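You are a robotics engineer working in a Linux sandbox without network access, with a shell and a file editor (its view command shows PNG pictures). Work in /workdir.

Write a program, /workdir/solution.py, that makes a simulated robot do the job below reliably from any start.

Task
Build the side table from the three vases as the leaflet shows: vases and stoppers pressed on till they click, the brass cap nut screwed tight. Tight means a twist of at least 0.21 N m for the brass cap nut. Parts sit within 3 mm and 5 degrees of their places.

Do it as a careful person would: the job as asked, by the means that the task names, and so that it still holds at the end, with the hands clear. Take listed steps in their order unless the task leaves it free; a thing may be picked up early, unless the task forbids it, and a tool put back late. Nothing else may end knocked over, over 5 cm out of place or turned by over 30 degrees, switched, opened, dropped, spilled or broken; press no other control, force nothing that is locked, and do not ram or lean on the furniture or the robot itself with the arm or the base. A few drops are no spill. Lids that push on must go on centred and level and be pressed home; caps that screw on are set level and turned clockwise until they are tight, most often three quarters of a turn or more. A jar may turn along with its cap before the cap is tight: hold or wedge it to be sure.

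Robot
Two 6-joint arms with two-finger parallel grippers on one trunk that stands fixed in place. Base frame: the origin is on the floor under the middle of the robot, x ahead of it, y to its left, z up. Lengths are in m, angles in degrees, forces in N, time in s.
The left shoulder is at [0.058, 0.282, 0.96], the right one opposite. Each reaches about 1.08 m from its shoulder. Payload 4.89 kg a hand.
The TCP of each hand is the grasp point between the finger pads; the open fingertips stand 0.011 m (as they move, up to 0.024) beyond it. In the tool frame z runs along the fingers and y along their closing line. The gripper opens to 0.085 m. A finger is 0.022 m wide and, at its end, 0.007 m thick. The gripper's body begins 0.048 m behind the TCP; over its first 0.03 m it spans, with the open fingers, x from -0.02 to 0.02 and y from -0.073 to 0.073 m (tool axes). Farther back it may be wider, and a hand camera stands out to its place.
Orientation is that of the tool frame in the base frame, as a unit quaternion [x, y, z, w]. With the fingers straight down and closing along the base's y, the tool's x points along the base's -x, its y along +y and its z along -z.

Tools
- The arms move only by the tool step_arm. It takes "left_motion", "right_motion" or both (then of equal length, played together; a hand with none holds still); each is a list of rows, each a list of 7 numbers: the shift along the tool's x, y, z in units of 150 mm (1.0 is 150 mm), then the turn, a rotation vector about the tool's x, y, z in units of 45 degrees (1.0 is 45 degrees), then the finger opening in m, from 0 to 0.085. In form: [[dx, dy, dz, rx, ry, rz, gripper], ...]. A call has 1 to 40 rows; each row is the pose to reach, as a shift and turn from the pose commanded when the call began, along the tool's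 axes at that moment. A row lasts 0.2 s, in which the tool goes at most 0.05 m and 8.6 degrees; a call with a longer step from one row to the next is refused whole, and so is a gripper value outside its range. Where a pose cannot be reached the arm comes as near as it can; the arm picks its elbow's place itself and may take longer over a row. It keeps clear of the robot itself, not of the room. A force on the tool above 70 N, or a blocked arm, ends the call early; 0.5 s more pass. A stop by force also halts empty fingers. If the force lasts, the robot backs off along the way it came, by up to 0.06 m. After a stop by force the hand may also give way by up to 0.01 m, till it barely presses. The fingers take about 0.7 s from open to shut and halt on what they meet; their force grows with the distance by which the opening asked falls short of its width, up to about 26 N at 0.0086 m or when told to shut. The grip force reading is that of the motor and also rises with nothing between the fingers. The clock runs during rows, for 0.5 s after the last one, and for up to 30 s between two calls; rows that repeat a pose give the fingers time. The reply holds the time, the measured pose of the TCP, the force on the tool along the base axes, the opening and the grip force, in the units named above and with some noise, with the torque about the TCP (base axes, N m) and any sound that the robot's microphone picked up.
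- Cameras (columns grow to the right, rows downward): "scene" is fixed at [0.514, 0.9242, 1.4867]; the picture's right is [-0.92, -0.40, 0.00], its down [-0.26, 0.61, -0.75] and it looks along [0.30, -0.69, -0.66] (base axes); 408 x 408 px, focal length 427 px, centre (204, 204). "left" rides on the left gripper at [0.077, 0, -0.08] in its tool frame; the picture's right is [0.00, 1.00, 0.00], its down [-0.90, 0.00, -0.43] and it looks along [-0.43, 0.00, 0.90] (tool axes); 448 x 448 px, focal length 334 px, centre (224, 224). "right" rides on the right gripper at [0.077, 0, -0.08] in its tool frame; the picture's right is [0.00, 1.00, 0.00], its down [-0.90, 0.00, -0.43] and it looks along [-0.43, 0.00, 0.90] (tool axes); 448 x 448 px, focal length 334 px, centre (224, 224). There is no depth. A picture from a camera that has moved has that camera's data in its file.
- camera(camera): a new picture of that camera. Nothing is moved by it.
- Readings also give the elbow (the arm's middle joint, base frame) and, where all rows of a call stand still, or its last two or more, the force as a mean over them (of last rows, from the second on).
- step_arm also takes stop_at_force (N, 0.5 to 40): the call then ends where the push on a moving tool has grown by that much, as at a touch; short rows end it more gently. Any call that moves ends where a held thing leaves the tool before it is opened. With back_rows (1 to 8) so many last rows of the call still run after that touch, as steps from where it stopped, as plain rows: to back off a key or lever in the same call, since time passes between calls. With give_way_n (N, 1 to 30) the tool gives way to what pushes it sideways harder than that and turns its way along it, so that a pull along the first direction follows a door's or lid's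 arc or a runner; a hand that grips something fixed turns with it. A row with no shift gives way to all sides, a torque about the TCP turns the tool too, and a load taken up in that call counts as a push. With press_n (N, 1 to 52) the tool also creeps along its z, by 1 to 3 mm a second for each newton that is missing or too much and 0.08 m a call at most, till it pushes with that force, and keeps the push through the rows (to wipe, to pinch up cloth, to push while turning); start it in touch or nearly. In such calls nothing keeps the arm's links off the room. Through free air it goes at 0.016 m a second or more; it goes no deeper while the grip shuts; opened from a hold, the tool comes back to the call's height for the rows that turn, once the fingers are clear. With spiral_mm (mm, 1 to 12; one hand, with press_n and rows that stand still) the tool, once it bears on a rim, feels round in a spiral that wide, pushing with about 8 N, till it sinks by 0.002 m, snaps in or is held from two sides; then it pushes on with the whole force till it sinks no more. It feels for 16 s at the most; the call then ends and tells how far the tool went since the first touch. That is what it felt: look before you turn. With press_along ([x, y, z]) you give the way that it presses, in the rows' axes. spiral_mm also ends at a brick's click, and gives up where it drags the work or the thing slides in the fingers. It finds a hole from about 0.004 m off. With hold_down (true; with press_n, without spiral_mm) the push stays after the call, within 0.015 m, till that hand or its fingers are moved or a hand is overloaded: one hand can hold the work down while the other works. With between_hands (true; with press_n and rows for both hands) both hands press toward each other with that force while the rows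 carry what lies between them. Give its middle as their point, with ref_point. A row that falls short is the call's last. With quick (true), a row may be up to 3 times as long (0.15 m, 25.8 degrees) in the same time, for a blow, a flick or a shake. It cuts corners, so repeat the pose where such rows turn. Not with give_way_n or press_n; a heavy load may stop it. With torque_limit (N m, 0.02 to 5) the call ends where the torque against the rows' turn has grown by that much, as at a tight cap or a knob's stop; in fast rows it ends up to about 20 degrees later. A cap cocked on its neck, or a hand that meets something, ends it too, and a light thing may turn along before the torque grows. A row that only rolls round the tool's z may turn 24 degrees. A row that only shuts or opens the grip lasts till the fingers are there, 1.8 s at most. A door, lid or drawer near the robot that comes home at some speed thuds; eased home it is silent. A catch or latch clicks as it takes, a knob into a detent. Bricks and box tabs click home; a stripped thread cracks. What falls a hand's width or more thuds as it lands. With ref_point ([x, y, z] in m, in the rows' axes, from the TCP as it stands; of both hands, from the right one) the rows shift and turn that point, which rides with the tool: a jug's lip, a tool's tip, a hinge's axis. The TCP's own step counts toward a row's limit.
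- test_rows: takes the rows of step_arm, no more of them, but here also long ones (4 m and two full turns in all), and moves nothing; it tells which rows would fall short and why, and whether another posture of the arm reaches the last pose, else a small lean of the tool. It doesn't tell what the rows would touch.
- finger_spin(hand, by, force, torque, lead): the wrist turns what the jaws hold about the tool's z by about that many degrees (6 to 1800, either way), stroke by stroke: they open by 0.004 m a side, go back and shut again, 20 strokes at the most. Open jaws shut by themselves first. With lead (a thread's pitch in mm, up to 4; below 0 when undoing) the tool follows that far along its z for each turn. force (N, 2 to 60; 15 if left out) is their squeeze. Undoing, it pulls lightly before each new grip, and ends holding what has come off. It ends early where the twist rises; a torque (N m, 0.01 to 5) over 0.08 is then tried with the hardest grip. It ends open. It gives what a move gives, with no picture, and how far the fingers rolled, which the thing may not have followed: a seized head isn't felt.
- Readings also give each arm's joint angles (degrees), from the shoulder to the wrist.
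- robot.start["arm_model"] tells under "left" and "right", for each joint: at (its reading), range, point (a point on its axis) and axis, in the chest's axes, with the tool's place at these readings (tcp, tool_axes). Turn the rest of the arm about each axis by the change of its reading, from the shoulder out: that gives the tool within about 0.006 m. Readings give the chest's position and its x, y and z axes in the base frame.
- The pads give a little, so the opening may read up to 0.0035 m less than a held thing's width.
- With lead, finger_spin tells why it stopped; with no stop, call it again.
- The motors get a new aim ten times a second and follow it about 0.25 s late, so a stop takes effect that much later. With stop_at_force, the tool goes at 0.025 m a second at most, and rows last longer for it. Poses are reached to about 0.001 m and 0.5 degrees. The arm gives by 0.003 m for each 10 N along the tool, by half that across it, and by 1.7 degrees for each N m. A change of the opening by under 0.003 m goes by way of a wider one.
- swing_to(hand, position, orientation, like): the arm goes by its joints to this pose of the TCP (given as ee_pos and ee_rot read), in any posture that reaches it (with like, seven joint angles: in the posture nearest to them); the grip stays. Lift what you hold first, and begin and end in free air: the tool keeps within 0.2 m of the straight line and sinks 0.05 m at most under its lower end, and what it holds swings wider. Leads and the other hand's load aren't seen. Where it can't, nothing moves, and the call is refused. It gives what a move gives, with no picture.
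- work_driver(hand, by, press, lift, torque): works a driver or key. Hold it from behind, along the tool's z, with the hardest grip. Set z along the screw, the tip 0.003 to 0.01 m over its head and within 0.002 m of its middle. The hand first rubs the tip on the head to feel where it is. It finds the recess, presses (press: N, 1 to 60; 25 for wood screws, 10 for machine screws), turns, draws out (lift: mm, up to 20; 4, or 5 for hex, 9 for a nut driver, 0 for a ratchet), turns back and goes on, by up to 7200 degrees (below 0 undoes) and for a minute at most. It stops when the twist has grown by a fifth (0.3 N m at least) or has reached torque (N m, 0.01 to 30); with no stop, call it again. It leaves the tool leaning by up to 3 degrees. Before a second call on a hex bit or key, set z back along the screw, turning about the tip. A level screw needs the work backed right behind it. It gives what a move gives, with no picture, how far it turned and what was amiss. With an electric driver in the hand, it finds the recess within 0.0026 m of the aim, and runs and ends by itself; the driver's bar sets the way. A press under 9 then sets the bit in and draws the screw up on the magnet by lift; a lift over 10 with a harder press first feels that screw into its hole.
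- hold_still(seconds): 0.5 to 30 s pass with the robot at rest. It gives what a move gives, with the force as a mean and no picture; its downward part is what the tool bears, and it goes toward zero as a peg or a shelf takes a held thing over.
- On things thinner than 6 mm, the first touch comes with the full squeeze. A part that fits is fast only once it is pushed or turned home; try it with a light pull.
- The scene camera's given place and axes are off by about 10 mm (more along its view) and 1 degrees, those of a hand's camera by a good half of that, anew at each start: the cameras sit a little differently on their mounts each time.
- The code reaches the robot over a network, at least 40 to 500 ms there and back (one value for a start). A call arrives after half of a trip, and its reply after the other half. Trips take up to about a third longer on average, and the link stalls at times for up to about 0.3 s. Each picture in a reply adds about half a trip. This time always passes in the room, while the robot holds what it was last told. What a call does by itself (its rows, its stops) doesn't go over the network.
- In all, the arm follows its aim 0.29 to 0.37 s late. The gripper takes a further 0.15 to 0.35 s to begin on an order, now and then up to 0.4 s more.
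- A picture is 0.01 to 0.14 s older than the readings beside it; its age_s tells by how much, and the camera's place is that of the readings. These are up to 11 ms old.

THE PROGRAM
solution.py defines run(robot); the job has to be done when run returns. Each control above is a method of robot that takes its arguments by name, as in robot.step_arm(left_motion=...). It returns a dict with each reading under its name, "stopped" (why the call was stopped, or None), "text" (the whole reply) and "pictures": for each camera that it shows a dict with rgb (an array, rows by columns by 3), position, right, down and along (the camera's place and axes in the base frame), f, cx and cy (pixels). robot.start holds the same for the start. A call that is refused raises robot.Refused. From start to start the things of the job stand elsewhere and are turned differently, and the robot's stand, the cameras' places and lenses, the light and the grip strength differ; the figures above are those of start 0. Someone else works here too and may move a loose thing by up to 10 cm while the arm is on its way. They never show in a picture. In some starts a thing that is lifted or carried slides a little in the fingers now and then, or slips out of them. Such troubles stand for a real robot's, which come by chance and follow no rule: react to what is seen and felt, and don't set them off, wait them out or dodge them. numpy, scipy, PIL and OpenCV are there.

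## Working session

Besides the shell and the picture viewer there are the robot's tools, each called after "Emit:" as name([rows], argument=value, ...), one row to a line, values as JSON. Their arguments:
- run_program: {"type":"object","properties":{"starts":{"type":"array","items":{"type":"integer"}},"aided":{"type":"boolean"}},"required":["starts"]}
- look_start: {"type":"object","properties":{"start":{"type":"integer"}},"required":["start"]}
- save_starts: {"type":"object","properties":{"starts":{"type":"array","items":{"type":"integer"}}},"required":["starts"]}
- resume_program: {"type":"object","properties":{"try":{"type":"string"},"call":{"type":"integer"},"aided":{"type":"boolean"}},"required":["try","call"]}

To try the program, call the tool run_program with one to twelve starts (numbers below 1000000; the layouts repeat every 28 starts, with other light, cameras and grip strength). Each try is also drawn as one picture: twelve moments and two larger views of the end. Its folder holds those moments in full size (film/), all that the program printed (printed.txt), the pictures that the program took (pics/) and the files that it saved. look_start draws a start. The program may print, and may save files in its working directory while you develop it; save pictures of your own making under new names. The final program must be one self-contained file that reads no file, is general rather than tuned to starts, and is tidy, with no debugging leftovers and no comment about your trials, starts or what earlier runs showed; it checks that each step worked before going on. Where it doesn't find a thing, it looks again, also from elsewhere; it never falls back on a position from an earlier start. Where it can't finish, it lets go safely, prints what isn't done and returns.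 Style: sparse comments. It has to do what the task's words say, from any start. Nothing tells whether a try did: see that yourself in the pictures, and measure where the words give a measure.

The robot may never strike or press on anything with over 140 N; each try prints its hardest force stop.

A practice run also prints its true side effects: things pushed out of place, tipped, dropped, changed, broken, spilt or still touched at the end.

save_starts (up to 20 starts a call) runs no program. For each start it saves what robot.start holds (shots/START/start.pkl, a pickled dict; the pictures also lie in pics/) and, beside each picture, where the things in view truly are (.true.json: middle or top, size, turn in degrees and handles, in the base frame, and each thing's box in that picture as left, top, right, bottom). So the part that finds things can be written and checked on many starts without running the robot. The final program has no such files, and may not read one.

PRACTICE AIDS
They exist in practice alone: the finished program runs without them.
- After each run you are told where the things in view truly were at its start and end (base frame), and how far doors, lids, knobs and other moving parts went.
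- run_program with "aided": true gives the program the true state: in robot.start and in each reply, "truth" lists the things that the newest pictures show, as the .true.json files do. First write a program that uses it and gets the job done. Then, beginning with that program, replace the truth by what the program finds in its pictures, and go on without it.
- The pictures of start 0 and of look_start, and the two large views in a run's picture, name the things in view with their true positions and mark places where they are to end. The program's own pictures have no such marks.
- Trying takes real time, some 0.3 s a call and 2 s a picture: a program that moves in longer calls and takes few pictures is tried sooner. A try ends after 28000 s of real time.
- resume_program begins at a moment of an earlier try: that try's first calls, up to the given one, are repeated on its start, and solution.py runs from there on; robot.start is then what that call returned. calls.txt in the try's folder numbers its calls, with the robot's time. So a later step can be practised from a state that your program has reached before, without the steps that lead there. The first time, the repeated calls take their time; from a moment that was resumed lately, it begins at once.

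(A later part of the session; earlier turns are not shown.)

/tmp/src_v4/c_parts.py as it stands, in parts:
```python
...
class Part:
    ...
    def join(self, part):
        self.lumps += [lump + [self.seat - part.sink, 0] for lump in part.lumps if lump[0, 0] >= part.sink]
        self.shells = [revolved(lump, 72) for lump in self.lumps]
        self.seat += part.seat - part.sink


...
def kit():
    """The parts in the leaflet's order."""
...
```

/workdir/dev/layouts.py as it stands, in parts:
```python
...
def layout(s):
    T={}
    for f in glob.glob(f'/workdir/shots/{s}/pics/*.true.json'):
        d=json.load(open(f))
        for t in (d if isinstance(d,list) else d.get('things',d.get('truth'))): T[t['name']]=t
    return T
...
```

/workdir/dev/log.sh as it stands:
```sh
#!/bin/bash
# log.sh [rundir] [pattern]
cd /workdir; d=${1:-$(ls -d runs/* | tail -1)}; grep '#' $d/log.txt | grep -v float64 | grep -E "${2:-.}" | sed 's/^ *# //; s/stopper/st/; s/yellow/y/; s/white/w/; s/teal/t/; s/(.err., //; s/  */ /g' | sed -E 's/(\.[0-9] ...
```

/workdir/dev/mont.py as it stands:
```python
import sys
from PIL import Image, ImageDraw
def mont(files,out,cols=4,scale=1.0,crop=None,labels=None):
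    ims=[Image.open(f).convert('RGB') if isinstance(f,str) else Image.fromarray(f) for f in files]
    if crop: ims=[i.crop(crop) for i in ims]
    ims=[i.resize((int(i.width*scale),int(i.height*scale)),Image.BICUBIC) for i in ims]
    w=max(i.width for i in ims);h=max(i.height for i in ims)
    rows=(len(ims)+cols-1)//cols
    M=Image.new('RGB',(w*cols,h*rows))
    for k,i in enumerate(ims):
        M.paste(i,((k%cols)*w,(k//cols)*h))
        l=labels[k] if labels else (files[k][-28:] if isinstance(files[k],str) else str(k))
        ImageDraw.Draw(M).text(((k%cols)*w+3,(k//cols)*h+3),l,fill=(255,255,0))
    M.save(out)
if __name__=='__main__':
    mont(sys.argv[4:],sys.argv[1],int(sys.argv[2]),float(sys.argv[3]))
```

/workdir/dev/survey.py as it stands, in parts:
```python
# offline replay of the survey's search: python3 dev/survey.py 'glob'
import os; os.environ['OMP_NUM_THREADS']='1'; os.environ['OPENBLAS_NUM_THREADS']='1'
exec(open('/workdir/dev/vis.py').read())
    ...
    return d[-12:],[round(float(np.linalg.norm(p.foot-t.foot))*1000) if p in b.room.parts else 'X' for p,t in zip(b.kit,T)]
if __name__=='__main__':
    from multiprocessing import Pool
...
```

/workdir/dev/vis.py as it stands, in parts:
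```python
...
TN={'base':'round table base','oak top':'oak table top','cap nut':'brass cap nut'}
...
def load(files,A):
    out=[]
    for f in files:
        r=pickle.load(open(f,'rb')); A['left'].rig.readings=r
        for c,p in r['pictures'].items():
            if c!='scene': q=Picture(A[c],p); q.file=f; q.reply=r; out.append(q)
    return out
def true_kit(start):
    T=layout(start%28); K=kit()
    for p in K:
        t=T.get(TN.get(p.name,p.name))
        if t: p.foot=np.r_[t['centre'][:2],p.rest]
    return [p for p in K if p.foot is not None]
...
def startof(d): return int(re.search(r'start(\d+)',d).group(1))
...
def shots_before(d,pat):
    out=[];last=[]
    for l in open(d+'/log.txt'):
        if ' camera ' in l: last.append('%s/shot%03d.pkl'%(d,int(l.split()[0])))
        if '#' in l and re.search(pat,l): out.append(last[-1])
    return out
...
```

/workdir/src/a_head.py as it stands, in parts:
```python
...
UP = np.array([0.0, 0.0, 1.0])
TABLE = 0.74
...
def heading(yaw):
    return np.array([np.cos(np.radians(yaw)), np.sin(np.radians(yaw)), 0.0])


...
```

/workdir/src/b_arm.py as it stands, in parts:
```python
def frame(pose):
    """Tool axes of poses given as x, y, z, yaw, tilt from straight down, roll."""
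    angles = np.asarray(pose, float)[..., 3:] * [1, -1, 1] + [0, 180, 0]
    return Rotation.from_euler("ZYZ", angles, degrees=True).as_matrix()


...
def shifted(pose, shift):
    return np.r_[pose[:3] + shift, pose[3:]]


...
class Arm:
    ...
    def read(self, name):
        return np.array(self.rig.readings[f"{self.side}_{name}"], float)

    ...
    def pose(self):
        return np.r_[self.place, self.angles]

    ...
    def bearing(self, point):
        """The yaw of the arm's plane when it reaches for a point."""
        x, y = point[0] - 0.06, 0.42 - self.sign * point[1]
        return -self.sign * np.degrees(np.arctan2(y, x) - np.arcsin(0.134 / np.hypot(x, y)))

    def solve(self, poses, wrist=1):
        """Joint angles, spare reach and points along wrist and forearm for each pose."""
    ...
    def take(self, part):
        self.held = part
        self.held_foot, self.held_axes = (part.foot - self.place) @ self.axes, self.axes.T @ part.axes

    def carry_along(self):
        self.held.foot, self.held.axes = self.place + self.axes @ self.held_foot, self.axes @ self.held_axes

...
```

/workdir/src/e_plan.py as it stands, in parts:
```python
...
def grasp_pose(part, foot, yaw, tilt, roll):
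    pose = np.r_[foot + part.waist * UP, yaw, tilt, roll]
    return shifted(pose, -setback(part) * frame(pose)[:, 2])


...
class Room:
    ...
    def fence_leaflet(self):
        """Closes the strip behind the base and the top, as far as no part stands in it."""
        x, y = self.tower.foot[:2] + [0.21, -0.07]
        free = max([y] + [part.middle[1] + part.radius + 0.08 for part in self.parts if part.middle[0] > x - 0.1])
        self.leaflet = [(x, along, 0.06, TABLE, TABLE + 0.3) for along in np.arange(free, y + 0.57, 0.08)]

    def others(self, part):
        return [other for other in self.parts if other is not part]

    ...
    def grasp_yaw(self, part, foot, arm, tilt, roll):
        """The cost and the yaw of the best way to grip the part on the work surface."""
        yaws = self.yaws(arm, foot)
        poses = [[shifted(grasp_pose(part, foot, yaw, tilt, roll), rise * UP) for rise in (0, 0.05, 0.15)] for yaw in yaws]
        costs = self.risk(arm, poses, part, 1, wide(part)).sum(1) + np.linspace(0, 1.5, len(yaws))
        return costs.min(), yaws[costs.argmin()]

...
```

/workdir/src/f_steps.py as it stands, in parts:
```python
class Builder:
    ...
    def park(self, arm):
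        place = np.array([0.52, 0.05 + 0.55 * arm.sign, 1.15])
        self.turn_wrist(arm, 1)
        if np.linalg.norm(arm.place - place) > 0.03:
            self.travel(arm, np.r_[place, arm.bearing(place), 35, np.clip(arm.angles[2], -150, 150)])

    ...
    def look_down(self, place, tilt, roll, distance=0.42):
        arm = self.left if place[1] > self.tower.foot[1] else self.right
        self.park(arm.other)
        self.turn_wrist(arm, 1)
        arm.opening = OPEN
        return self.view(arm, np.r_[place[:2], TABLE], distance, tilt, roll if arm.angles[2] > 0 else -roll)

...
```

Emit:
run_program(starts=[220,221,232,234,235,251,252,253,254,255,256,257], aided=true)

```text
start 220: the program ran to its end; ended at 427 s after 141 calls; force stops 0; side effects: vt stopper1 on the floor; picture: runs/036_start220/film.png
truly, at the start (base frame, m): round table base middle [0.783, 0.233, 0.763], turned -97.0 degrees; oak table top middle [0.75, 0.5, 0.796], turned -90.0 degrees; white vase middle [0.887, 0.032, 0.806], turned -77.0 degrees; white stopper middle [0.743, -0.067, 0.762], turned -82.0 degrees; teal vase middle [0.914, -0.117, 0.799], turned -164.0 degrees; teal stopper middle [0.629, 0.034, 0.762], turned -88.0 degrees; yellow vase middle [0.723, 0.045, 0.792], turned -80.0 degrees; yellow stopper middle [0.684, -0.166, 0.764], turned -109.0 degrees; brass cap nut middle [0.663, -0.066, 0.748], turned 125.0 degrees
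truly, at the end (base frame, m): round table base middle [0.784, 0.233, 0.763], turned -97.0 degrees; oak table top middle [0.75, 0.5, 0.796], turned -90.0 degrees; white vase middle [0.784, 0.233, 0.834], turned -64.0 degrees; white stopper middle [0.783, -0.207, 0.026], turned -152.0 degrees; teal vase middle [0.914, -0.117, 0.799], turned -164.0 degrees; teal stopper middle [0.629, 0.034, 0.762], turned -88.0 degrees; yellow vase middle [0.723, 0.045, 0.792], turned -80.0 degrees; yellow stopper middle [0.684, -0.166, 0.764], turned -109.0 degrees; brass cap nut middle [0.663, -0.066, 0.748], turned 125.0 degrees
white stopper: it is not where it was
white stopper: it slipped out of the fingers (test)
white stopper: no hand can set the white stopper upright
white stopper: the white stopper is nowhere to be seen
white stopper: the white stopper is nowhere to be seen
white stopper: the white stopper is nowhere to be seen
Stopped: gave up on the white stopper. Not fitted: white stopper, teal vase, teal stopper, yellow vase, yellow stopper, oak top, cap nut.

start 221: the program ran to its end; ended at 1260 s after 574 calls; force stops 0; side effects: none; picture: runs/036_start221/film.png
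truly, at the start (base frame, m): round table base middle [0.752, 0.197, 0.763], turned -86.0 degrees; oak table top middle [0.75, 0.5, 0.796], turned -90.0 degrees; white vase middle [0.961, 0.058, 0.806], turned 125.0 degrees; white stopper middle [0.805, 0.01, 0.762], turned -56.0 degrees; teal vase middle [0.921, -0.12, 0.799], turned 23.0 degrees; teal stopper middle [0.67, -0.075, 0.762], turned 171.0 degrees; yellow vase middle [0.703, -0.185, 0.792], turned 173.0 degrees; yellow stopper middle [0.719, 0.044, 0.764], turned -9.0 degrees; brass cap nut middle [0.603, -0.116, 0.748], turned -134.0 degrees; leaflet middle [0.994, 0.389, 0.887], turned -85.0 degrees
truly, at the end (base frame, m): round table base middle [0.752, 0.197, 0.763], turned -86.0 degrees; oak table top middle [0.753, 0.197, 1.163], turned -107.0 degrees; white vase middle [0.752, 0.197, 0.834], turned 135.0 degrees; white stopper middle [0.752, 0.197, 0.908], turned 52.0 degrees; teal vase middle [0.752, 0.197, 0.971], turned 51.0 degrees; teal stopper middle [0.752, 0.197, 1.037], turned -167.0 degrees; yellow vase middle [0.752, 0.197, 1.094], turned -162.0 degrees; yellow stopper middle [0.752, 0.197, 1.155], turned -37.0 degrees; brass cap nut middle [0.752, 0.197, 1.185], turned -7.0 degrees
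white vase: it slipped out of the fingers (test)
white stopper: it slipped out of the fingers (test)
teal vase: it is not where it was
teal vase: it slipped out of the fingers (test)
yellow vase: it slipped out of the fingers (test)
yellow stopper: it slipped out of the fingers (test)
cap nut: it slipped out of the fingers (test)
The side table is built.

start 232: the program ran to its end; ended at 807 s after 349 calls; force stops 0; side effects: none; picture: runs/036_start232/film.png
truly, at the start (base frame, m): round table base middle [0.784, 0.277, 0.763], turned -93.0 degrees; oak table top middle [0.75, 0.55, 0.796], turned -90.0 degrees; white vase middle [0.947, 0.072, 0.806], turned -74.0 degrees; white stopper middle [0.645, -0.084, 0.762], turned -11.0 degrees; teal vase middle [0.887, -0.087, 0.799], turned 100.0 degrees; teal stopper middle [0.763, -0.05, 0.762], turned 107.0 degrees; yellow vase middle [0.735, 0.092, 0.792], turned -83.0 degrees; yellow stopper middle [0.616, 0.17, 0.764], turned -107.0 degrees; brass cap nut middle [0.627, -0.012, 0.748], turned 128.0 degrees
truly, at the end (base frame, m): round table base middle [0.784, 0.278, 0.763], turned -93.0 degrees; oak table top middle [0.784, 0.277, 1.163], turned -101.0 degrees; white vase middle [0.784, 0.278, 0.834], turned -63.0 degrees; white stopper middle [0.784, 0.278, 0.908], turned 19.0 degrees; teal vase middle [0.784, 0.278, 0.971], turned 123.0 degrees; teal stopper middle [0.784, 0.278, 1.037], turned 116.0 degrees; yellow vase middle [0.784, 0.278, 1.094], turned -68.0 degrees; yellow stopper middle [0.784, 0.278, 1.155], turned -101.0 degrees; brass cap nut middle [0.784, 0.278, 1.185], turned -82.0 degrees
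white stopper: it slipped out of the fingers (test)
teal stopper: it slipped out of the fingers (test)
The side table is built.

start 234: the program ran to its end; ended at 988 s after 364 calls; force stops 0; side effects: vt stopper3 on the floor; picture: runs/036_start234/film.png
truly, at the start (base frame, m): round table base middle [0.755, 0.122, 0.763], turned -76.0 degrees; oak table top middle [0.75, 0.4, 0.796], turned -90.0 degrees; white vase middle [0.857, -0.1, 0.806], turned 93.0 degrees; white stopper middle [0.743, -0.16, 0.762], turned -102.0 degrees; teal vase middle [0.882, -0.245, 0.799], turned -2.0 degrees; teal stopper middle [0.779, -0.262, 0.762], turned -105.0 degrees; yellow vase middle [0.735, -0.065, 0.792], turned -90.0 degrees; yellow stopper middle [0.651, -0.137, 0.764], turned -4.0 degrees; brass cap nut middle [0.648, -0.222, 0.748], turned 25.0 degrees; leaflet middle [0.974, 0.231, 0.887], turned -88.0 degrees
truly, at the end (base frame, m): round table base middle [0.756, 0.122, 0.763], turned -76.0 degrees; oak table top middle [0.75, 0.4, 0.796], turned -90.0 degrees; white vase middle [0.756, 0.122, 0.834], turned 106.0 degrees; white stopper middle [0.756, 0.122, 0.908], turned 78.0 degrees; teal vase middle [0.756, 0.122, 0.971], turned 24.0 degrees; teal stopper middle [0.756, 0.122, 1.037], turned -78.0 degrees; yellow vase middle [0.756, 0.122, 1.094], turned -77.0 degrees; yellow stopper middle [1.026, -0.198, 0.018], turned 140.0 degrees; brass cap nut middle [0.648, -0.222, 0.748], turned 25.0 degrees
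white stopper: it slipped out of the fingers (test)
yellow stopper: the yellow stopper is nowhere to be seen
yellow stopper: the yellow stopper is nowhere to be seen
yellow stopper: the yellow stopper is nowhere to be seen
yellow stopper: the yellow stopper is nowhere to be seen
yellow stopper: the yellow stopper is nowhere to be seen
yellow stopper: the yellow stopper is nowhere to be seen
Stopped: gave up on the yellow stopper. Not fitted: yellow stopper, oak top, cap nut.

start 235: the program ran to its end; ended at 607 s after 297 calls; force stops 0; side effects: none; picture: runs/036_start235/film.png
truly, at the start (base frame, m): round table base middle [0.772, 0.128, 0.763], turned -97.0 degrees; oak table top middle [0.75, 0.4, 0.796], turned -90.0 degrees; white vase middle [0.947, -0.08, 0.806], turned -69.0 degrees; white stopper middle [0.649, -0.07, 0.762], turned -9.0 degrees; teal vase middle [0.903, -0.234, 0.799], turned -31.0 degrees; teal stopper middle [0.747, -0.178, 0.762], turned -178.0 degrees; yellow vase middle [0.769, -0.066, 0.792], turned -116.0 degrees; yellow stopper middle [0.666, -0.265, 0.764], turned -42.0 degrees; brass cap nut middle [0.637, -0.165, 0.748], turned -141.0 degrees; leaflet middle [1.0, 0.231, 0.887], turned -98.0 degrees
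truly, at the end (base frame, m): round table base middle [0.771, 0.129, 0.763], turned -97.0 degrees; oak table top middle [0.772, 0.13, 1.163], turned -112.0 degrees; white vase middle [0.771, 0.129, 0.834], turned -57.0 degrees; white stopper middle [0.771, 0.129, 0.908], turned 9.0 degrees; teal vase middle [0.771, 0.129, 0.971], turned -5.0 degrees; teal stopper middle [0.771, 0.129, 1.037], turned -158.0 degrees; yellow vase middle [0.771, 0.129, 1.094], turned -103.0 degrees; yellow stopper middle [0.771, 0.129, 1.155], turned -9.0 degrees; brass cap nut middle [0.771, 0.129, 1.185], turned 10.0 degrees
white vase: it slipped out of the fingers (test)
The side table is built.

start 251: the program ran to its end; ended at 1131 s after 463 calls; force stops 0; side effects: none; picture: runs/036_start251/film.png
truly, at the start (base frame, m): round table base middle [0.753, 0.21, 0.763], turned -95.0 degrees; oak table top middle [0.75, 0.5, 0.796], turned -90.0 degrees; white vase middle [0.861, 0.0, 0.806], turned -89.0 degrees; white stopper middle [0.746, -0.074, 0.762], turned -93.0 degrees; teal vase middle [0.991, -0.148, 0.799], turned -130.0 degrees; teal stopper middle [0.861, -0.125, 0.762], turned -23.0 degrees; yellow vase middle [0.697, 0.023, 0.792], turned 84.0 degrees; yellow stopper middle [0.592, 0.012, 0.764], turned -99.0 degrees; brass cap nut middle [0.652, -0.168, 0.748], turned -140.0 degrees; leaflet middle [0.99, 0.427, 0.887], turned -81.0 degrees
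truly, at the end (base frame, m): round table base middle [0.753, 0.209, 0.763], turned -95.0 degrees; oak table top middle [0.753, 0.209, 1.163], turned -106.0 degrees; white vase middle [0.753, 0.209, 0.834], turned -74.0 degrees; white stopper middle [0.753, 0.209, 0.908], turned -96.0 degrees; teal vase middle [0.753, 0.209, 0.971], turned -104.0 degrees; teal stopper middle [0.753, 0.209, 1.037], turned -35.0 degrees; yellow vase middle [0.753, 0.209, 1.094], turned 63.0 degrees; yellow stopper middle [0.753, 0.209, 1.155], turned -93.0 degrees; brass cap nut middle [0.753, 0.209, 1.185], turned 16.0 degrees
white vase: it slipped out of the fingers (test)
teal stopper: it slipped out of the fingers (test)
teal stopper: it is not where it was
teal stopper: it is not where it was
teal stopper: it is not where it was
yellow vase: it slipped out of the fingers (test)
yellow stopper: it slipped out of the fingers (test)
cap nut: it slipped out of the fingers (test)
The side table is built.

start 252: the program ran to its end; ended at 850 s after 370 calls; force stops 0; side effects: none; picture: runs/036_start252/film.png
truly, at the start (base frame, m): round table base middle [0.822, 0.285, 0.763], turned -102.0 degrees; oak table top middle [0.75, 0.55, 0.796], turned -90.0 degrees; white vase middle [0.882, 0.056, 0.806], turned -89.0 degrees; white stopper middle [0.64, 0.049, 0.762], turned -59.0 degrees; teal vase middle [0.853, -0.084, 0.799], turned 159.0 degrees; teal stopper middle [0.732, -0.081, 0.762], turned 115.0 degrees; yellow vase middle [0.751, 0.089, 0.792], turned -8.0 degrees; yellow stopper middle [0.644, -0.047, 0.764], turned 60.0 degrees; brass cap nut middle [0.658, 0.134, 0.748], turned -55.0 degrees
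truly, at the end (base frame, m): round table base middle [0.821, 0.285, 0.763], turned -102.0 degrees; oak table top middle [0.821, 0.286, 1.163], turned -100.0 degrees; white vase middle [0.821, 0.285, 0.834], turned -74.0 degrees; white stopper middle [0.821, 0.285, 0.908], turned -35.0 degrees; teal vase middle [0.821, 0.285, 0.971], turned -174.0 degrees; teal stopper middle [0.821, 0.285, 1.037], turned 143.0 degrees; yellow vase middle [0.821, 0.285, 1.094], turned 8.0 degrees; yellow stopper middle [0.821, 0.286, 1.155], turned 85.0 degrees; brass cap nut middle [0.821, 0.286, 1.185], turned 96.0 degrees
white stopper: it slipped out of the fingers (test)
teal vase: it slipped out of the fingers (test)
yellow stopper: it slipped out of the fingers (test)
cap nut: it slipped out of the fingers (test)
The side table is built.

start 253: the program ran to its end; ended at 982 s after 439 calls; force stops 0; side effects: none; picture: runs/036_start253/film.png
truly, at the start (base frame, m): round table base middle [0.814, 0.074, 0.763], turned -81.0 degrees; oak table top middle [0.75, 0.35, 0.796], turned -90.0 degrees; white vase middle [0.855, -0.119, 0.806], turned -93.0 degrees; white stopper middle [0.633, -0.267, 0.762], turned -35.0 degrees; teal vase middle [0.951, -0.273, 0.799], turned 118.0 degrees; teal stopper middle [0.73, -0.231, 0.762], turned 149.0 degrees; yellow vase middle [0.735, -0.115, 0.792], turned -90.0 degrees; yellow stopper middle [0.831, -0.256, 0.764], turned 33.0 degrees; brass cap nut middle [0.65, -0.155, 0.748], turned 43.0 degrees
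truly, at the end (base frame, m): round table base middle [0.814, 0.074, 0.763], turned -81.0 degrees; oak table top middle [0.815, 0.075, 1.163], turned -115.0 degrees; white vase middle [0.814, 0.074, 0.834], turned -82.0 degrees; white stopper middle [0.814, 0.074, 0.908], turned -11.0 degrees; teal vase middle [0.814, 0.074, 0.971], turned 138.0 degrees; teal stopper middle [0.814, 0.074, 1.037], turned 168.0 degrees; yellow vase middle [0.814, 0.074, 1.094], turned -76.0 degrees; yellow stopper middle [0.814, 0.074, 1.155], turned -62.0 degrees; brass cap nut middle [0.814, 0.074, 1.185], turned -135.0 degrees
white vase: it slipped out of the fingers (test)
white stopper: it slipped out of the fingers (test)
teal stopper: it slipped out of the fingers (test)
yellow stopper: it slipped out of the fingers (test)
The side table is built.

start 254: the program ran to its end; ended at 817 s after 340 calls; force stops 0; side effects: none; picture: runs/036_start254/film.png
truly, at the start (base frame, m): round table base middle [0.794, 0.219, 0.763], turned -86.0 degrees; oak table top middle [0.75, 0.5, 0.796], turned -90.0 degrees; white vase middle [0.929, 0.021, 0.806], turned -76.0 degrees; white stopper middle [0.645, -0.055, 0.762], turned -124.0 degrees; teal vase middle [0.914, -0.145, 0.799], turned 43.0 degrees; teal stopper middle [0.743, -0.086, 0.762], turned 78.0 degrees; yellow vase middle [0.763, 0.04, 0.792], turned -90.0 degrees; yellow stopper middle [0.649, -0.188, 0.764], turned 6.0 degrees; brass cap nut middle [0.645, 0.066, 0.748], turned 119.0 degrees
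truly, at the end (base frame, m): round table base middle [0.795, 0.22, 0.763], turned -86.0 degrees; oak table top middle [0.796, 0.22, 1.163], turned -105.0 degrees; white vase middle [0.795, 0.22, 0.834], turned -56.0 degrees; white stopper middle [0.795, 0.22, 0.908], turned -103.0 degrees; teal vase middle [0.795, 0.22, 0.971], turned 65.0 degrees; teal stopper middle [0.795, 0.22, 1.037], turned 96.0 degrees; yellow vase middle [0.795, 0.22, 1.094], turned -76.0 degrees; yellow stopper middle [0.795, 0.22, 1.155], turned 31.0 degrees; brass cap nut middle [0.795, 0.219, 1.185], turned -93.0 degrees
white vase: it is not where it was
teal vase: it slipped out of the fingers (test)
cap nut: it slipped out of the fingers (test)
The side table is built.

start 255: the program ran to its end; ended at 357 s after 99 calls; force stops 0; side effects: none; picture: runs/036_start255/film.png
truly, at the start (base frame, m): round table base middle [0.859, 0.177, 0.763], turned -88.0 degrees; oak table top middle [0.8, 0.45, 0.796], turned -90.0 degrees; white vase middle [0.986, -0.015, 0.806], turned -107.0 degrees; white stopper middle [0.793, -0.135, 0.762], turned -116.0 degrees; teal vase middle [0.938, -0.188, 0.799], turned -117.0 degrees; teal stopper middle [0.798, -0.227, 0.762], turned 167.0 degrees; yellow vase middle [0.677, -0.035, 0.792], turned -17.0 degrees; yellow stopper middle [0.698, -0.155, 0.764], turned -178.0 degrees; brass cap nut middle [0.704, 0.17, 0.748], turned -111.0 degrees
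truly, at the end (base frame, m): round table base middle [0.859, 0.177, 0.763], turned -88.0 degrees; oak table top middle [0.8, 0.45, 0.796], turned -90.0 degrees; white vase middle [1.072, -0.028, 0.806], turned -104.0 degrees; white stopper middle [0.793, -0.135, 0.762], turned -116.0 degrees; teal vase middle [0.938, -0.188, 0.799], turned -117.0 degrees; teal stopper middle [0.798, -0.227, 0.762], turned 167.0 degrees; yellow vase middle [0.677, -0.035, 0.792], turned -17.0 degrees; yellow stopper middle [0.698, -0.155, 0.764], turned -178.0 degrees; brass cap nut middle [0.704, 0.17, 0.748], turned -111.0 degrees
white vase: it is not where it was
white vase: no hand can get at the white vase
white vase: no hand can get at the white vase
white vase: no hand can get at the white vase
white vase: no hand can get at the white vase
white vase: no hand can get at the white vase
Stopped: gave up on the white vase. Not fitted: white vase, white stopper, teal vase, teal stopper, yellow vase, yellow stopper, oak top, cap nut.

start 256: the program ran to its end; ended at 1123 s after 517 calls; force stops 0; side effects: none; picture: runs/036_start256/film.png
truly, at the start (base frame, m): round table base middle [0.814, 0.13, 0.763], turned -75.0 degrees; oak table top middle [0.75, 0.4, 0.796], turned -90.0 degrees; white vase middle [0.86, -0.075, 0.806], turned -96.0 degrees; white stopper middle [0.729, -0.18, 0.762], turned -70.0 degrees; teal vase middle [0.998, -0.206, 0.799], turned 167.0 degrees; teal stopper middle [0.818, -0.268, 0.762], turned -151.0 degrees; yellow vase middle [0.735, -0.065, 0.792], turned -90.0 degrees; yellow stopper middle [0.646, -0.174, 0.764], turned 26.0 degrees; brass cap nut middle [0.847, -0.179, 0.748], turned -26.0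 degrees
truly, at the end (base frame, m): round table base middle [0.815, 0.13, 0.763], turned -75.0 degrees; oak table top middle [0.815, 0.129, 1.163], turned -112.0 degrees; white vase middle [0.815, 0.13, 0.834], turned -83.0 degrees; yellow stopper middle [0.815, 0.13, 1.155], turned 43.0 degrees; brass cap nut middle [0.815, 0.13, 1.185], turned 138.0 degrees
white vase: it slipped out of the fingers (test)
white stopper: it slipped out of the fingers (test)
teal vase: it slipped out of the fingers (test)
teal stopper: it slipped out of the fingers (test)
yellow vase: it slipped out of the fingers (test)
yellow stopper: it slipped out of the fingers (test)
cap nut: it slipped out of the fingers (test)
The side table is built.

start 257: the program ran to its end; ended at 847 s after 392 calls; force stops 0; side effects: none; picture: runs/036_start257/film.png
truly, at the start (base frame, m): round table base middle [0.772, 0.217, 0.763], turned -81.0 degrees; oak table top middle [0.75, 0.5, 0.796], turned -90.0 degrees; white vase middle [0.975, 0.01, 0.806], turned 178.0 degrees; white stopper middle [0.769, -0.084, 0.762], turned 23.0 degrees; teal vase middle [0.928, -0.125, 0.799], turned -88.0 degrees; teal stopper middle [0.667, -0.176, 0.762], turned 153.0 degrees; yellow vase middle [0.747, 0.033, 0.792], turned -98.0 degrees; yellow stopper middle [0.607, 0.23, 0.764], turned 92.0 degrees; brass cap nut middle [0.643, -0.032, 0.748], turned 135.0 degrees; leaflet middle [0.992, 0.3, 0.887], turned -87.0 degrees
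truly, at the end (base frame, m): round table base middle [0.772, 0.217, 0.763], turned -81.0 degrees; oak table top middle [0.771, 0.217, 1.163], turned -105.0 degrees; white vase middle [0.772, 0.217, 0.834], turned -166.0 degrees; white stopper middle [0.772, 0.217, 0.908], turned 42.0 degrees; teal vase middle [0.772, 0.217, 0.971], turned -65.0 degrees; teal stopper middle [0.772, 0.217, 1.037], turned -169.0 degrees; yellow vase middle [0.772, 0.217, 1.094], turned -84.0 degrees; yellow stopper middle [0.772, 0.217, 1.155], turned 88.0 degrees; brass cap nut middle [0.772, 0.217, 1.185], turned 123.0 degrees
teal stopper: it slipped out of the fingers (test)
yellow vase: it slipped out of the fingers (test)
cap nut: it slipped out of the fingers (test)
The side table is built.
```

```bash
cd /workdir; dev/log.sh runs/036_start234 'TROUBLE|DROP|found|righting|roll|touch|review y' 150 | head -14; echo; dev/log.sh runs/036_start220 'TROUBLE|DROP|found|righting|roll|touch' 150 | head -8; echo; dev/log.sh runs/036_start251 '(TROUBLE|DROP|found|righting|spot).*(teal st|where)' 150 | head -30; cat > dev/track.py <<'E'
import pickle,glob,sys
last=None
for f in sorted(glob.glob('/workdir/runs/'+sys.argv[1]+'/shot*.pkl')):
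    T={t['name']:(t['centre'],t['tilt']) for t in pickle.load(open(f,'rb')).get('truth',[]) if t['name'] in sys.argv[2:]}
    new={**(last or {}),**T}
    if new!=last: print(f[-7:-4],{k:v for k,v in T.items() if not last or last.get(k)!=v})
    last=new
E
python3 dev/track.py 036_start234 'yellow stopper' 'white stopper' | head -20; python3 dev/track.py 036_start220 'white stopper' | head; cat dev/plantest.py
```

```text
review y vase 0.82 [-0.3, -0.3, -0.4], 0, -90.0)
review y st 0.83 [-0.1, -1.0, 0.5], 0, -4.0)
review y vase 0.93 [0.3, 0.6, -0.4], 0, -90.0)
review y st 0.9 [0.7, -0.2, 0.5], 0, -4.0)
DROP w st 5
TROUBLE it slipped out of the fingers (test)
found w st 145 [0.3, 0.2, 0.3], 144, -110.0)
review y vase 0.92 [0.4, 0.3, -0.4], 0, -90.0)
righting w st 145 47 10.9 right [ -28.0976 49.6486 -171.6583]
found w st 46 [-0.4, -0.3, 1.4], 47, 91.0)
righting w st 46 0 6.7 left [ 8.0308 12.8892 165.5178]
found w st 0 [0.2, 0.5, 0.5], 0, 66.0)
review y vase 0.84 [-0.1, 0.5, -0.4], 0, -90.0)
review y vase 0.9 [0.2, -0.1, -0.4], 0, -90.0)

TROUBLE it is not where it was
found w st 0 [-0.6, -0.1, 0.5], 0, -82.0)
DROP w st 5
TROUBLE it slipped out of the fingers (test)
found w st 98 [283.9, 479.3, 742.2], 47, -152.0)
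found w st 132 [427.3, 908.0, 736.9], 47, -152.0)
TROUBLE no hand can set the w st upright
TROUBLE the w st is nowhere to be seen

spot t st 1.0 [-0.6, 0.6, 0.6], 0, -23.0)
spot t st 1.0 [-0.2, 0.4, 0.6], 0, -23.0)
spot t st 0.97 [-0.1, 0.1, 0.6], 0, -23.0)
DROP t st 1
found t st 130 [-1.4, -0.7, 2.6], 141, -106.0)
righting t st 130 72 9.9 right [ 49.116 12.0518 199.7216]
spot t st 0.3 [2.0, 4.4, 2.6], 141, -106.0)
TROUBLE it is not where it was
found t st 146 [-0.1, -0.5, 0.5], 141, -106.0)
righting t st 146 72 14.1 right [ 71.2301 10.0631 -98.9225]
spot t st 0.54 [-0.7, -1.0, 0.5], 141, -106.0)
spot t st 0.45 [-0.4, -1.1, 0.6], 141, -106.0)
spot t st 0.33 [-1.5, -1.1, 0.4], 141, -106.0)
TROUBLE it is not where it was
found t st 135 [-1.7, -1.2, 3.1], 141, -106.0)
righting t st 135 72 10.3 right [ -18.4367 14.403 -193.7879]
spot t st 0.39 [2.2, -3.4, 3.1], 141, -106.0)
TROUBLE it is not where it was
found t st 140 [0.3, -0.7, 0.3], 141, -106.0)
righting t st 140 72 14.4 right [ 37.5521 10.3046 -145.5014]
spot t st 0.84 [0.4, -0.3, 0.2], 141, -106.0)
spot t st 0.87 [0.3, -0.2, 0.1], 141, -106.0)
spot t st 0.81 [0.3, -0.3, 0.2], 141, -106.0)
found t st 0 [0.2, -0.2, 0.5], 0, -62.0)
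spot t st 0.96 [1.1, -0.8, 0.6], 0, -62.0)
spot t st 0.95 [1.2, -0.7, 0.5], 0, -62.0)
spot t st 0.99 [1.2, -0.9, 0.4], 0, -62.0)
spot t st 0.99 [1.3, -1.1, 0.5], 0, -62.0)
000 {'white stopper': ([0.743, -0.16, 0.762], 0), 'yellow stopper': ([0.651, -0.137, 0.764], 0)}
085 {'white stopper': ([0.669, -0.15, 0.76], 144), 'yellow stopper': ([1.026, -0.198, 0.018], 131)}
111 {'white stopper': ([0.649, -0.018, 0.765], 47)}
135 {'white stopper': ([0.65, -0.019, 0.762], 0)}
157 {'white stopper': ([0.678, 0.17, 0.956], 0)}
160 {'white stopper': ([0.757, 0.122, 0.937], 1)}
171 {'white stopper': ([0.756, 0.122, 0.908], 0)}
000 {'white stopper': ([0.743, -0.067, 0.762], 0)}
074 {'white stopper': ([0.75, -0.126, 0.762], 0)}
099 {'white stopper': ([0.783, -0.207, 0.026], 47)}
exec(open('dev/vis.py').read())
def put(a,pose):
    a.rig.readings.update({a.side+'_ee_pos':pose[:3],a.side+'_ee_rot':Rotation.from_matrix(frame(pose)).as_quat(),a.side+'_grip_width':.085,a.side+'_joint angles':[0,0,0,0,0,90,0]}); a.angles=np.array(pose[3:],float)
def note(_,n,c,s,h,sp): print(f"{c:5.1f}{s[0]}{h[0]}{'+0-'[1-int(np.sign(h[1]))]}{'R' if sp is not None else ' '}",end=' ')
for s in range(28):
    A=arms(); K=true_kit(s)
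    if len(K)<9: print(s,'incomplete'); continue
    put(A['left'],[.5,.6,1.15,30,0,0]); put(A['right'],[.5,-.5,1.1,-30,0,0])
    room=Room(list(A.values()),K[0]); room.parts=list(K); print('%2d'%s,end=' '); t=time.time()
    for p in K[1:]:
        try:
            if p.name=='cap nut':
                st={(a,t,0):-np.diff(room.stroke(p,a,t))[0] for a in room.arms for t in (10,15,20,25,30,35)}
                print([int(v) for v in st.values()][:6],end='')
                room.plan(p,{h:1000/v if v>30 else BLOCKED for h,v in st.items()})
            elif p.name!='oak top':
                room.plan(p,{(a,t,r):room.seat_yaw(p,a,t,r)[0]+abs(t-45)/5 for a in room.arms for t in TILTS for r in (180,-180)})
        except Trouble as e: print('X',end='')
        K[0].join(p); room.parts.remove(p)
    print(round(time.time()-t))
```

```bash
cd /workdir && cat > dev/moves.py <<'E'
exec(open('/workdir/dev/vis.py').read())
R={TN.get(p.name,p.name):p.radius for p in kit()}; seen=set()
for d in sorted(glob.glob('/workdir/runs/0[23]*')):
    if not os.path.exists(d+'/log.txt'): continue
    L=open(d+'/log.txt').read()
    if 'not where it was' not in L: continue
    for f in shots_before(d,'not where it was')[:1]:
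        T={}
        for g in sorted(glob.glob(d+'/shot*.pkl')):
            if g>f and int(g[-7:-4])>int(f[-7:-4])+12: break
            if int(g[-7:-4])<int(f[-7:-4])-14 and g[-7:-4]!='000': continue
            for t in pickle.load(open(g,'rb')).get('truth',[]):
                n=t['name']; c=np.array(t['centre'])
                if n in T and n in R and g>=f and np.linalg.norm(c-T[n])>.01 and c[2]<.81 and t['tilt']==0 and (startof(d),n) not in seen:
                    seen.add((startof(d),n))
                    print(d[-12:],n,(100*T[n][:2]).round(),(100*(c-T[n])[:2]).round(1),'len',(100*np.linalg.norm(c-T[n])).round(1),'gap',round(100*min(np.linalg.norm((c-v)[:2])-R[n]-R[m] for m,v in T.items() if m!=n and m in R),1))
                T[n]=c
E
sed -i '1s/^/import os\n/' dev/moves.py; python3 dev/moves.py; python3 - <<'E'
import pickle,glob
r=pickle.load(open('/workdir/runs/036_start255/shot000.pkl','rb'))
print([ (t['name'],t['centre'],t.get('size')) for t in r['truth']][-2:])
E
```

```text
s/020_start4 white stopper [ 73. -18.] [-4.5 -7.3] len 8.6 gap 3.6
/021_start13 yellow stopper [64.  6.] [ 0.7 -5.4] len 5.4 gap 9.7
s/024_start9 teal stopper [ 74. -31.] [6.3 6.1] len 8.8 gap 9.7
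/026_start18 white stopper [73.  1.] [4.2 5.5] len 6.9 gap 2.5
/026_start24 brass cap nut [66. -7.] [-1.5  9.4] len 9.5 gap 10.4
/026_start25 teal vase [ 92. -12.] [-7.  -0.9] len 7.1 gap 6.7
/026_start26 teal vase [ 90. -24.] [3.9 3.4] len 5.2 gap 11.0
/027_start23 brass cap nut [ 77. -15.] [-4.5  2.3] len 5.1 gap 2.3
032_start213 yellow stopper [65. -8.] [-2.1 -7.9] len 8.2 gap 0.8
032_start218 teal stopper [ 80. -11.] [2.4 5.7] len 6.2 gap 5.6
033_start223 white vase [86.  0.] [-0.3  7.4] len 7.4 gap 1.3
034_start228 teal stopper [ 82. -27.] [7.5 2. ] len 7.8 gap 4.1
035_start243 white vase [92.  3.] [-2.   4.7] len 5.1 gap 1.7
035_start247 white vase [91. -7.] [-5.3  2.1] len 5.7 gap 0.6
035_start248 teal stopper [63.  3.] [1.8 5.8] len 6.1 gap 2.1
036_start220 white stopper [74. -7.] [ 0.7 -5.9] len 5.9 gap 2.6
036_start221 teal vase [ 92. -12.] [-7.2 -3.1] len 7.8 gap 5.9
036_start254 white vase [93.  2.] [ 7.3 -4.2] len 8.4 gap 4.9
036_start255 white vase [99. -2.] [ 8.6 -1.3] len 8.7 gap 10.6
[('yellow stopper', [0.698, -0.155, 0.764], [0.046, 0.046, 0.049]), ('brass cap nut', [0.704, 0.17, 0.748], [0.032, 0.032, 0.017])]
```

View /workdir/runs/036_start255/film.png

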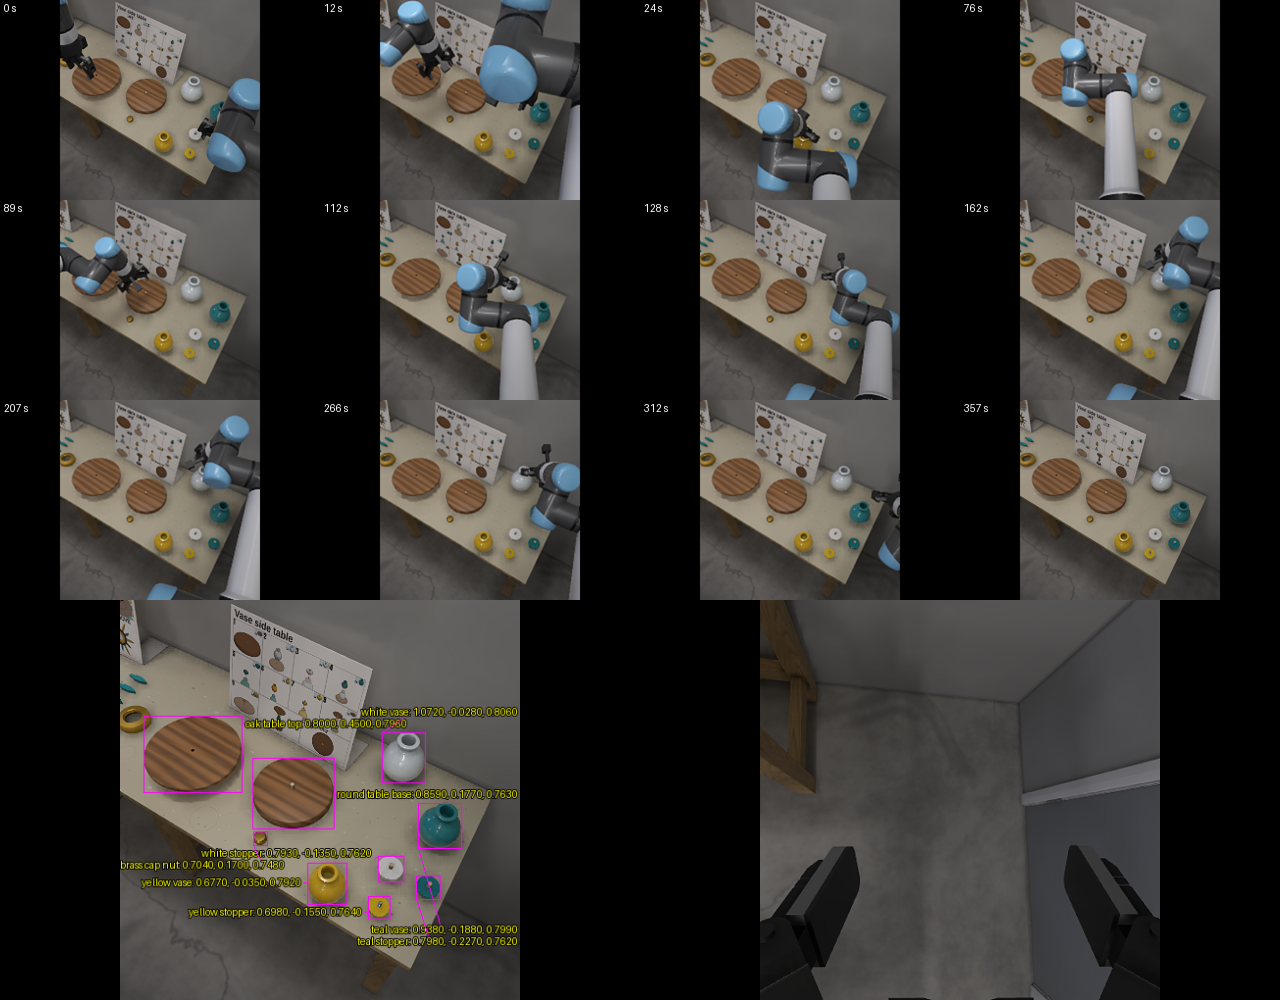

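```bash
cd /workdir && cat > dev/kin.py <<'E'
# kinematic dry run of one part's step after a random co-worker move: python3 dev/kin.py first last  |  python3 dev/kin.py a,b,c
import os; os.environ['OMP_NUM_THREADS']='1'; os.environ['OPENBLAS_NUM_THREADS']='1'
exec(open('/workdir/dev/vis.py').read())
def off(p): return ''
def put(a,pose,w=None):
    a.rig.readings.update({a.side+'_ee_pos':np.array(pose[:3]),a.side+'_ee_rot':Rotation.from_matrix(frame(pose)).as_quat(),a.side+'_joint angles':[0,0,0,0,0,90,0],a.side+'_force':[0,0,0]}); a.angles=np.array(pose[3:],float)
    if not a.held: a.rig.readings[a.side+'_grip_width']=a.opening
    else: a.carry_along()
def follow(a,path,settle=1,**o):
    p=path[-1].copy()
    put(a,p)
    if a.held and a.held.foot[2]<TABLE and a.held.lean<5: p[2]+=TABLE-a.held.foot[2]; put(a,p)
Arm.follow=follow; Arm.play=lambda a,rows,**o: put(a,a.pose); Arm.picture=lambda a: None
class Done(Exception): pass
def close_on(b,a,p): a.opening=0; a.rig.readings[a.side+'_grip_width']=p.girth; a.take(p)
def find(b,p):
    n=0
    for s in ((45,180,.42),(10,90,.42),(20,90,.17+2.5*p.radius),(50,180,.17+2.5*p.radius)):
        with contextlib.suppress(Trouble): b.look_down(p.middle,*s); n+=1
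    LOG.append('looks%d'%n)
def tighten(*a): raise Done
Builder.close_on=close_on; Builder.find=find; Builder.follow_part=Builder.push=lambda *a:None; Builder.follow_tower=Builder.measure_hold=lambda *a:0
Builder.clicked=lambda b:True; Builder.on_tower=lambda *a:False; Builder.start_thread=tighten
stands=lambda *a,**k:True; likeness=lambda *a:(0,0)
LOG=[]
def note(*a):
    if a[0]=='plan': LOG.append('%.0f%s%s%s'%(a[2],a[3][0],a[4],'R' if a[5] is not None else ''))
class Rob: start={}
def case(seed):
    rng=np.random.default_rng(seed); s=int(rng.integers(28)); b=Builder(Rob); T=true_kit(s)
    for p,t in zip(b.kit,T): p.foot=t.foot
    b.room.parts=list(b.kit); b.room.homes=[p.foot for p in b.kit if p.side]
    k=int(rng.choice([1,1,2,3,3,4,5,6,8])); part=b.kit[k]
    for p in b.kit[1:k]: b.tower.join(p); b.room.parts.remove(p); b.todo.remove(p)
    b.room.fence_leaflet(); x,y=b.tower.foot[:2]; H=np.array(b.room.homes)
    L=layout(s).get('leaflet',{}).get('centre',[x+.22,y+.15])
    for _ in range(200):
        f=part.foot+rng.uniform(.05,.1)*heading(rng.uniform(0,360))
        if L[0]-.43+part.radius<f[0]<L[0]+.07-part.radius and f[1]>H[:,1].min()-.09 and not (f[0]+part.radius>L[0]-.06 and f[1]+part.radius>L[1]-.2) and all(np.linalg.norm((f-o.foot)[:2])>part.radius+o.radius+.004 for o in b.room.others(part)): break
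    for a in b.arms: pl=np.array([.52,.05+.55*a.sign,1.15]); put(a,np.r_[pl,a.bearing(pl),35,150*rng.choice([-1,1])])
    part.foot=f
    return b,part,s
def one(seed):
    b,part,s=case(seed); f=part.foot; LOG.clear(); b.troubled=True; res='ok'
    try: (b.screw_nut if part is b.nut else b.press_on)(part); [b.park(a) for a in b.arms]
    except Done: pass
    except Trouble as t:
        import traceback; res='XX %s @%s'%(t,'>'.join(fr.name for fr in traceback.extract_tb(t.__traceback__)[1:]))
    return '%d L%d %s %s %s %s'%(seed,s,part.name,(f[:2]*100).round(),' '.join(LOG),res)
if __name__=='__main__':
    from multiprocessing import Pool
    seeds=range(int(sys.argv[1]),int(sys.argv[2])) if len(sys.argv)>2 else map(int,sys.argv[1].split(','))
    for r in Pool(2).imap(one,seeds): print(r,flush=True)
E
time timeout 560 python3 dev/kin.py 0 300 > /tmp/kin.txt; wc -l /tmp/kin.txt; grep -c R /tmp/kin.txt; grep -E "XX|looks[0-3]" /tmp/kin.txt
```

```text
300 /tmp/kin.txt
3
3 L22 white vase [99.  1.] looks3 1r(45, 180) ok
32 L24 white vase [98.  1.] looks3 1r(45, 180) ok
113 L8 white vase [98. 12.] looks3 2l(45, 180) ok
126 L8 white vase [102.  14.] looks2 3l(45, 180) ok
149 L8 white vase [96. 13.] looks3 2l(45, 180) ok
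152 L19 white vase [98.  5.] looks3 2r(45, 180) ok
162 L14 white vase [97.  4.] looks3 1r(45, 180) ok
214 L0 white vase [95.  8.] looks3 1l(45, -180) ok
230 L16 white vase [98.  6.] looks3 2r(45, 180) ok
233 L2 white vase [99.  7.] looks3 2l(45, 180) ok
250 L11 white vase [101.  -7.] looks3 1r(45, 180) ok
270 L16 teal vase [100.  -4.] looks3 2r(45, 180) ok
273 L3 white vase [108.  -3.] looks2 6007r(45, 180) XX no hand can get at the white vase @press_on>fetch>plan
279 L16 white vase [99. 15.] looks2 2l(45, 180) ok
285 L20 white vase [96.  3.] looks3 1r(45, 180) ok
real	2m40.335s
user	4m46.940s
sys	0m29.350s
```

```bash
cd /workdir && cat > /tmp/a.py <<'E'
__name__='x'; exec(open('/workdir/dev/kin.py').read())
b,part,s=case(273); b.room.fence_leaflet(); print(b.tower.foot,[np.round(c[:2],2) for c in b.room.leaflet[:1]])
for arm in b.arms:
  for tilt in (45,58,65,72,80):
    print(arm.side,tilt,[round(float(b.room.grasp_yaw(part,np.array([x,-.03,TABLE]),arm,tilt,180)[0])) for x in np.arange(1.0,1.15,.015)])
arm=b.right
for tilt in (45,58,65,72,80):
    p=grasp_pose(part,part.foot,arm.bearing(part.foot),tilt,180); print(tilt,arm.solve(np.array([p,shifted(p,.15*UP)]))[:2])
print(sorted((round(layout(s)['white vase']['centre'][0],2),round(layout(s)['teal vase']['centre'][0],2),round(layout(s)['round table base']['centre'][0],2),round(layout(s).get('leaflet',{'centre':[0]})['centre'][0],2)) for s in range(28)))
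E
python3 /tmp/a.py
```

```text
[0.86 0.18 0.74] [array([1.07, 0.11])]
left 45 [5, 2006, 6007, 6007, 6007, 6007, 6007, 6007, 6007, 6007]
left 58 [3, 5, 6006, 6007, 6007, 6007, 6007, 6007, 6007, 6007]
left 65 [5, 6, 4007, 6007, 6007, 6007, 6007, 6007, 6007, 6007]
left 72 [208, 2209, 6007, 6008, 6008, 6008, 6008, 6008, 6008, 6008]
left 80 [6139, 6009, 6009, 6008, 6008, 6008, 6008, 6008, 6008, 6008]
right 45 [1, 1, 3, 2005, 6006, 6007, 6007, 6007, 6007, 6007]
right 58 [1, 1, 1, 2, 4, 6006, 6007, 6007, 6007, 6007]
right 65 [1, 1, 1, 3, 4, 4007, 6007, 6007, 6007, 6007]
right 72 [2, 3, 4, 5, 7, 6008, 6008, 6008, 6008, 6008]
right 80 [208, 209, 211, 2213, 6008, 6008, 6008, 6008, 6008, 6008]
45 (array([[ 13.82,  88.99,   0.  , 133.99,  90.  , 180.  ],
       [ 13.82,  78.83,   0.  , 123.83,  90.  , 180.  ]]), array([-0.02, -0.03]))
58 (array([[ 13.82,  93.06,   0.  , 151.06,  90.  , 180.  ],
       [ 13.82,  82.58,   0.  , 140.58,  90.  , 180.  ]]), array([-0.  , -0.01]))
65 (array([[ 13.82,  93.23,   4.45, 162.68,  90.  , 180.  ],
       [ 13.82,  82.31,   5.23, 152.54,  90.  , 180.  ]]), array([0., 0.]))
72 (array([[ 13.82,  97.65,   0.  , 169.65,  90.  , 180.  ],
       [ 13.82,  82.42,   9.81, 164.23,  90.  , 180.  ]]), array([-0.,  0.]))
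80 (array([[ 13.82, 100.14,   0.  , 180.14,  90.  , 180.  ],
       [ 13.82,  89.75,   0.  , 169.75,  90.  , 180.  ]]), array([-0.01, -0.  ]))
[(0.85, 0.95, 0.81, 1.03), (0.86, 0.88, 0.76, 0), (0.86, 0.99, 0.75, 0.99), (0.86, 1.0, 0.81, 1.03), (0.88, 0.83, 0.81, 0), (0.88, 0.85, 0.82, 0), (0.88, 0.89, 0.77, 0.99), (0.89, 0.91, 0.78, 0), (0.9, 0.92, 0.82, 0), (0.91, 0.91, 0.75, 0.98), (0.91, 0.96, 0.78, 0), (0.92, 0.91, 0.82, 1.03), (0.93, 0.85, 0.78, 0), (0.93, 0.91, 0.79, 0), (0.94, 0.83, 0.8, 0), (0.94, 0.9, 0.77, 0.97), (0.95, 0.89, 0.78, 0), (0.95, 0.9, 0.77, 1.0), (0.96, 0.85, 0.81, 1.01), (0.96, 0.92, 0.75, 0.99), (0.97, 0.92, 0.74, 0.99), (0.97, 0.93, 0.77, 0.99), (0.97, 0.95, 0.81, 1.03), (0.98, 0.82, 0.74, 0), (0.98, 0.85, 0.73, 1.0), (0.99, 0.94, 0.86, 0), (1.01, 0.88, 0.75, 0), (1.02, 0.92, 0.89, 1.1)]
```

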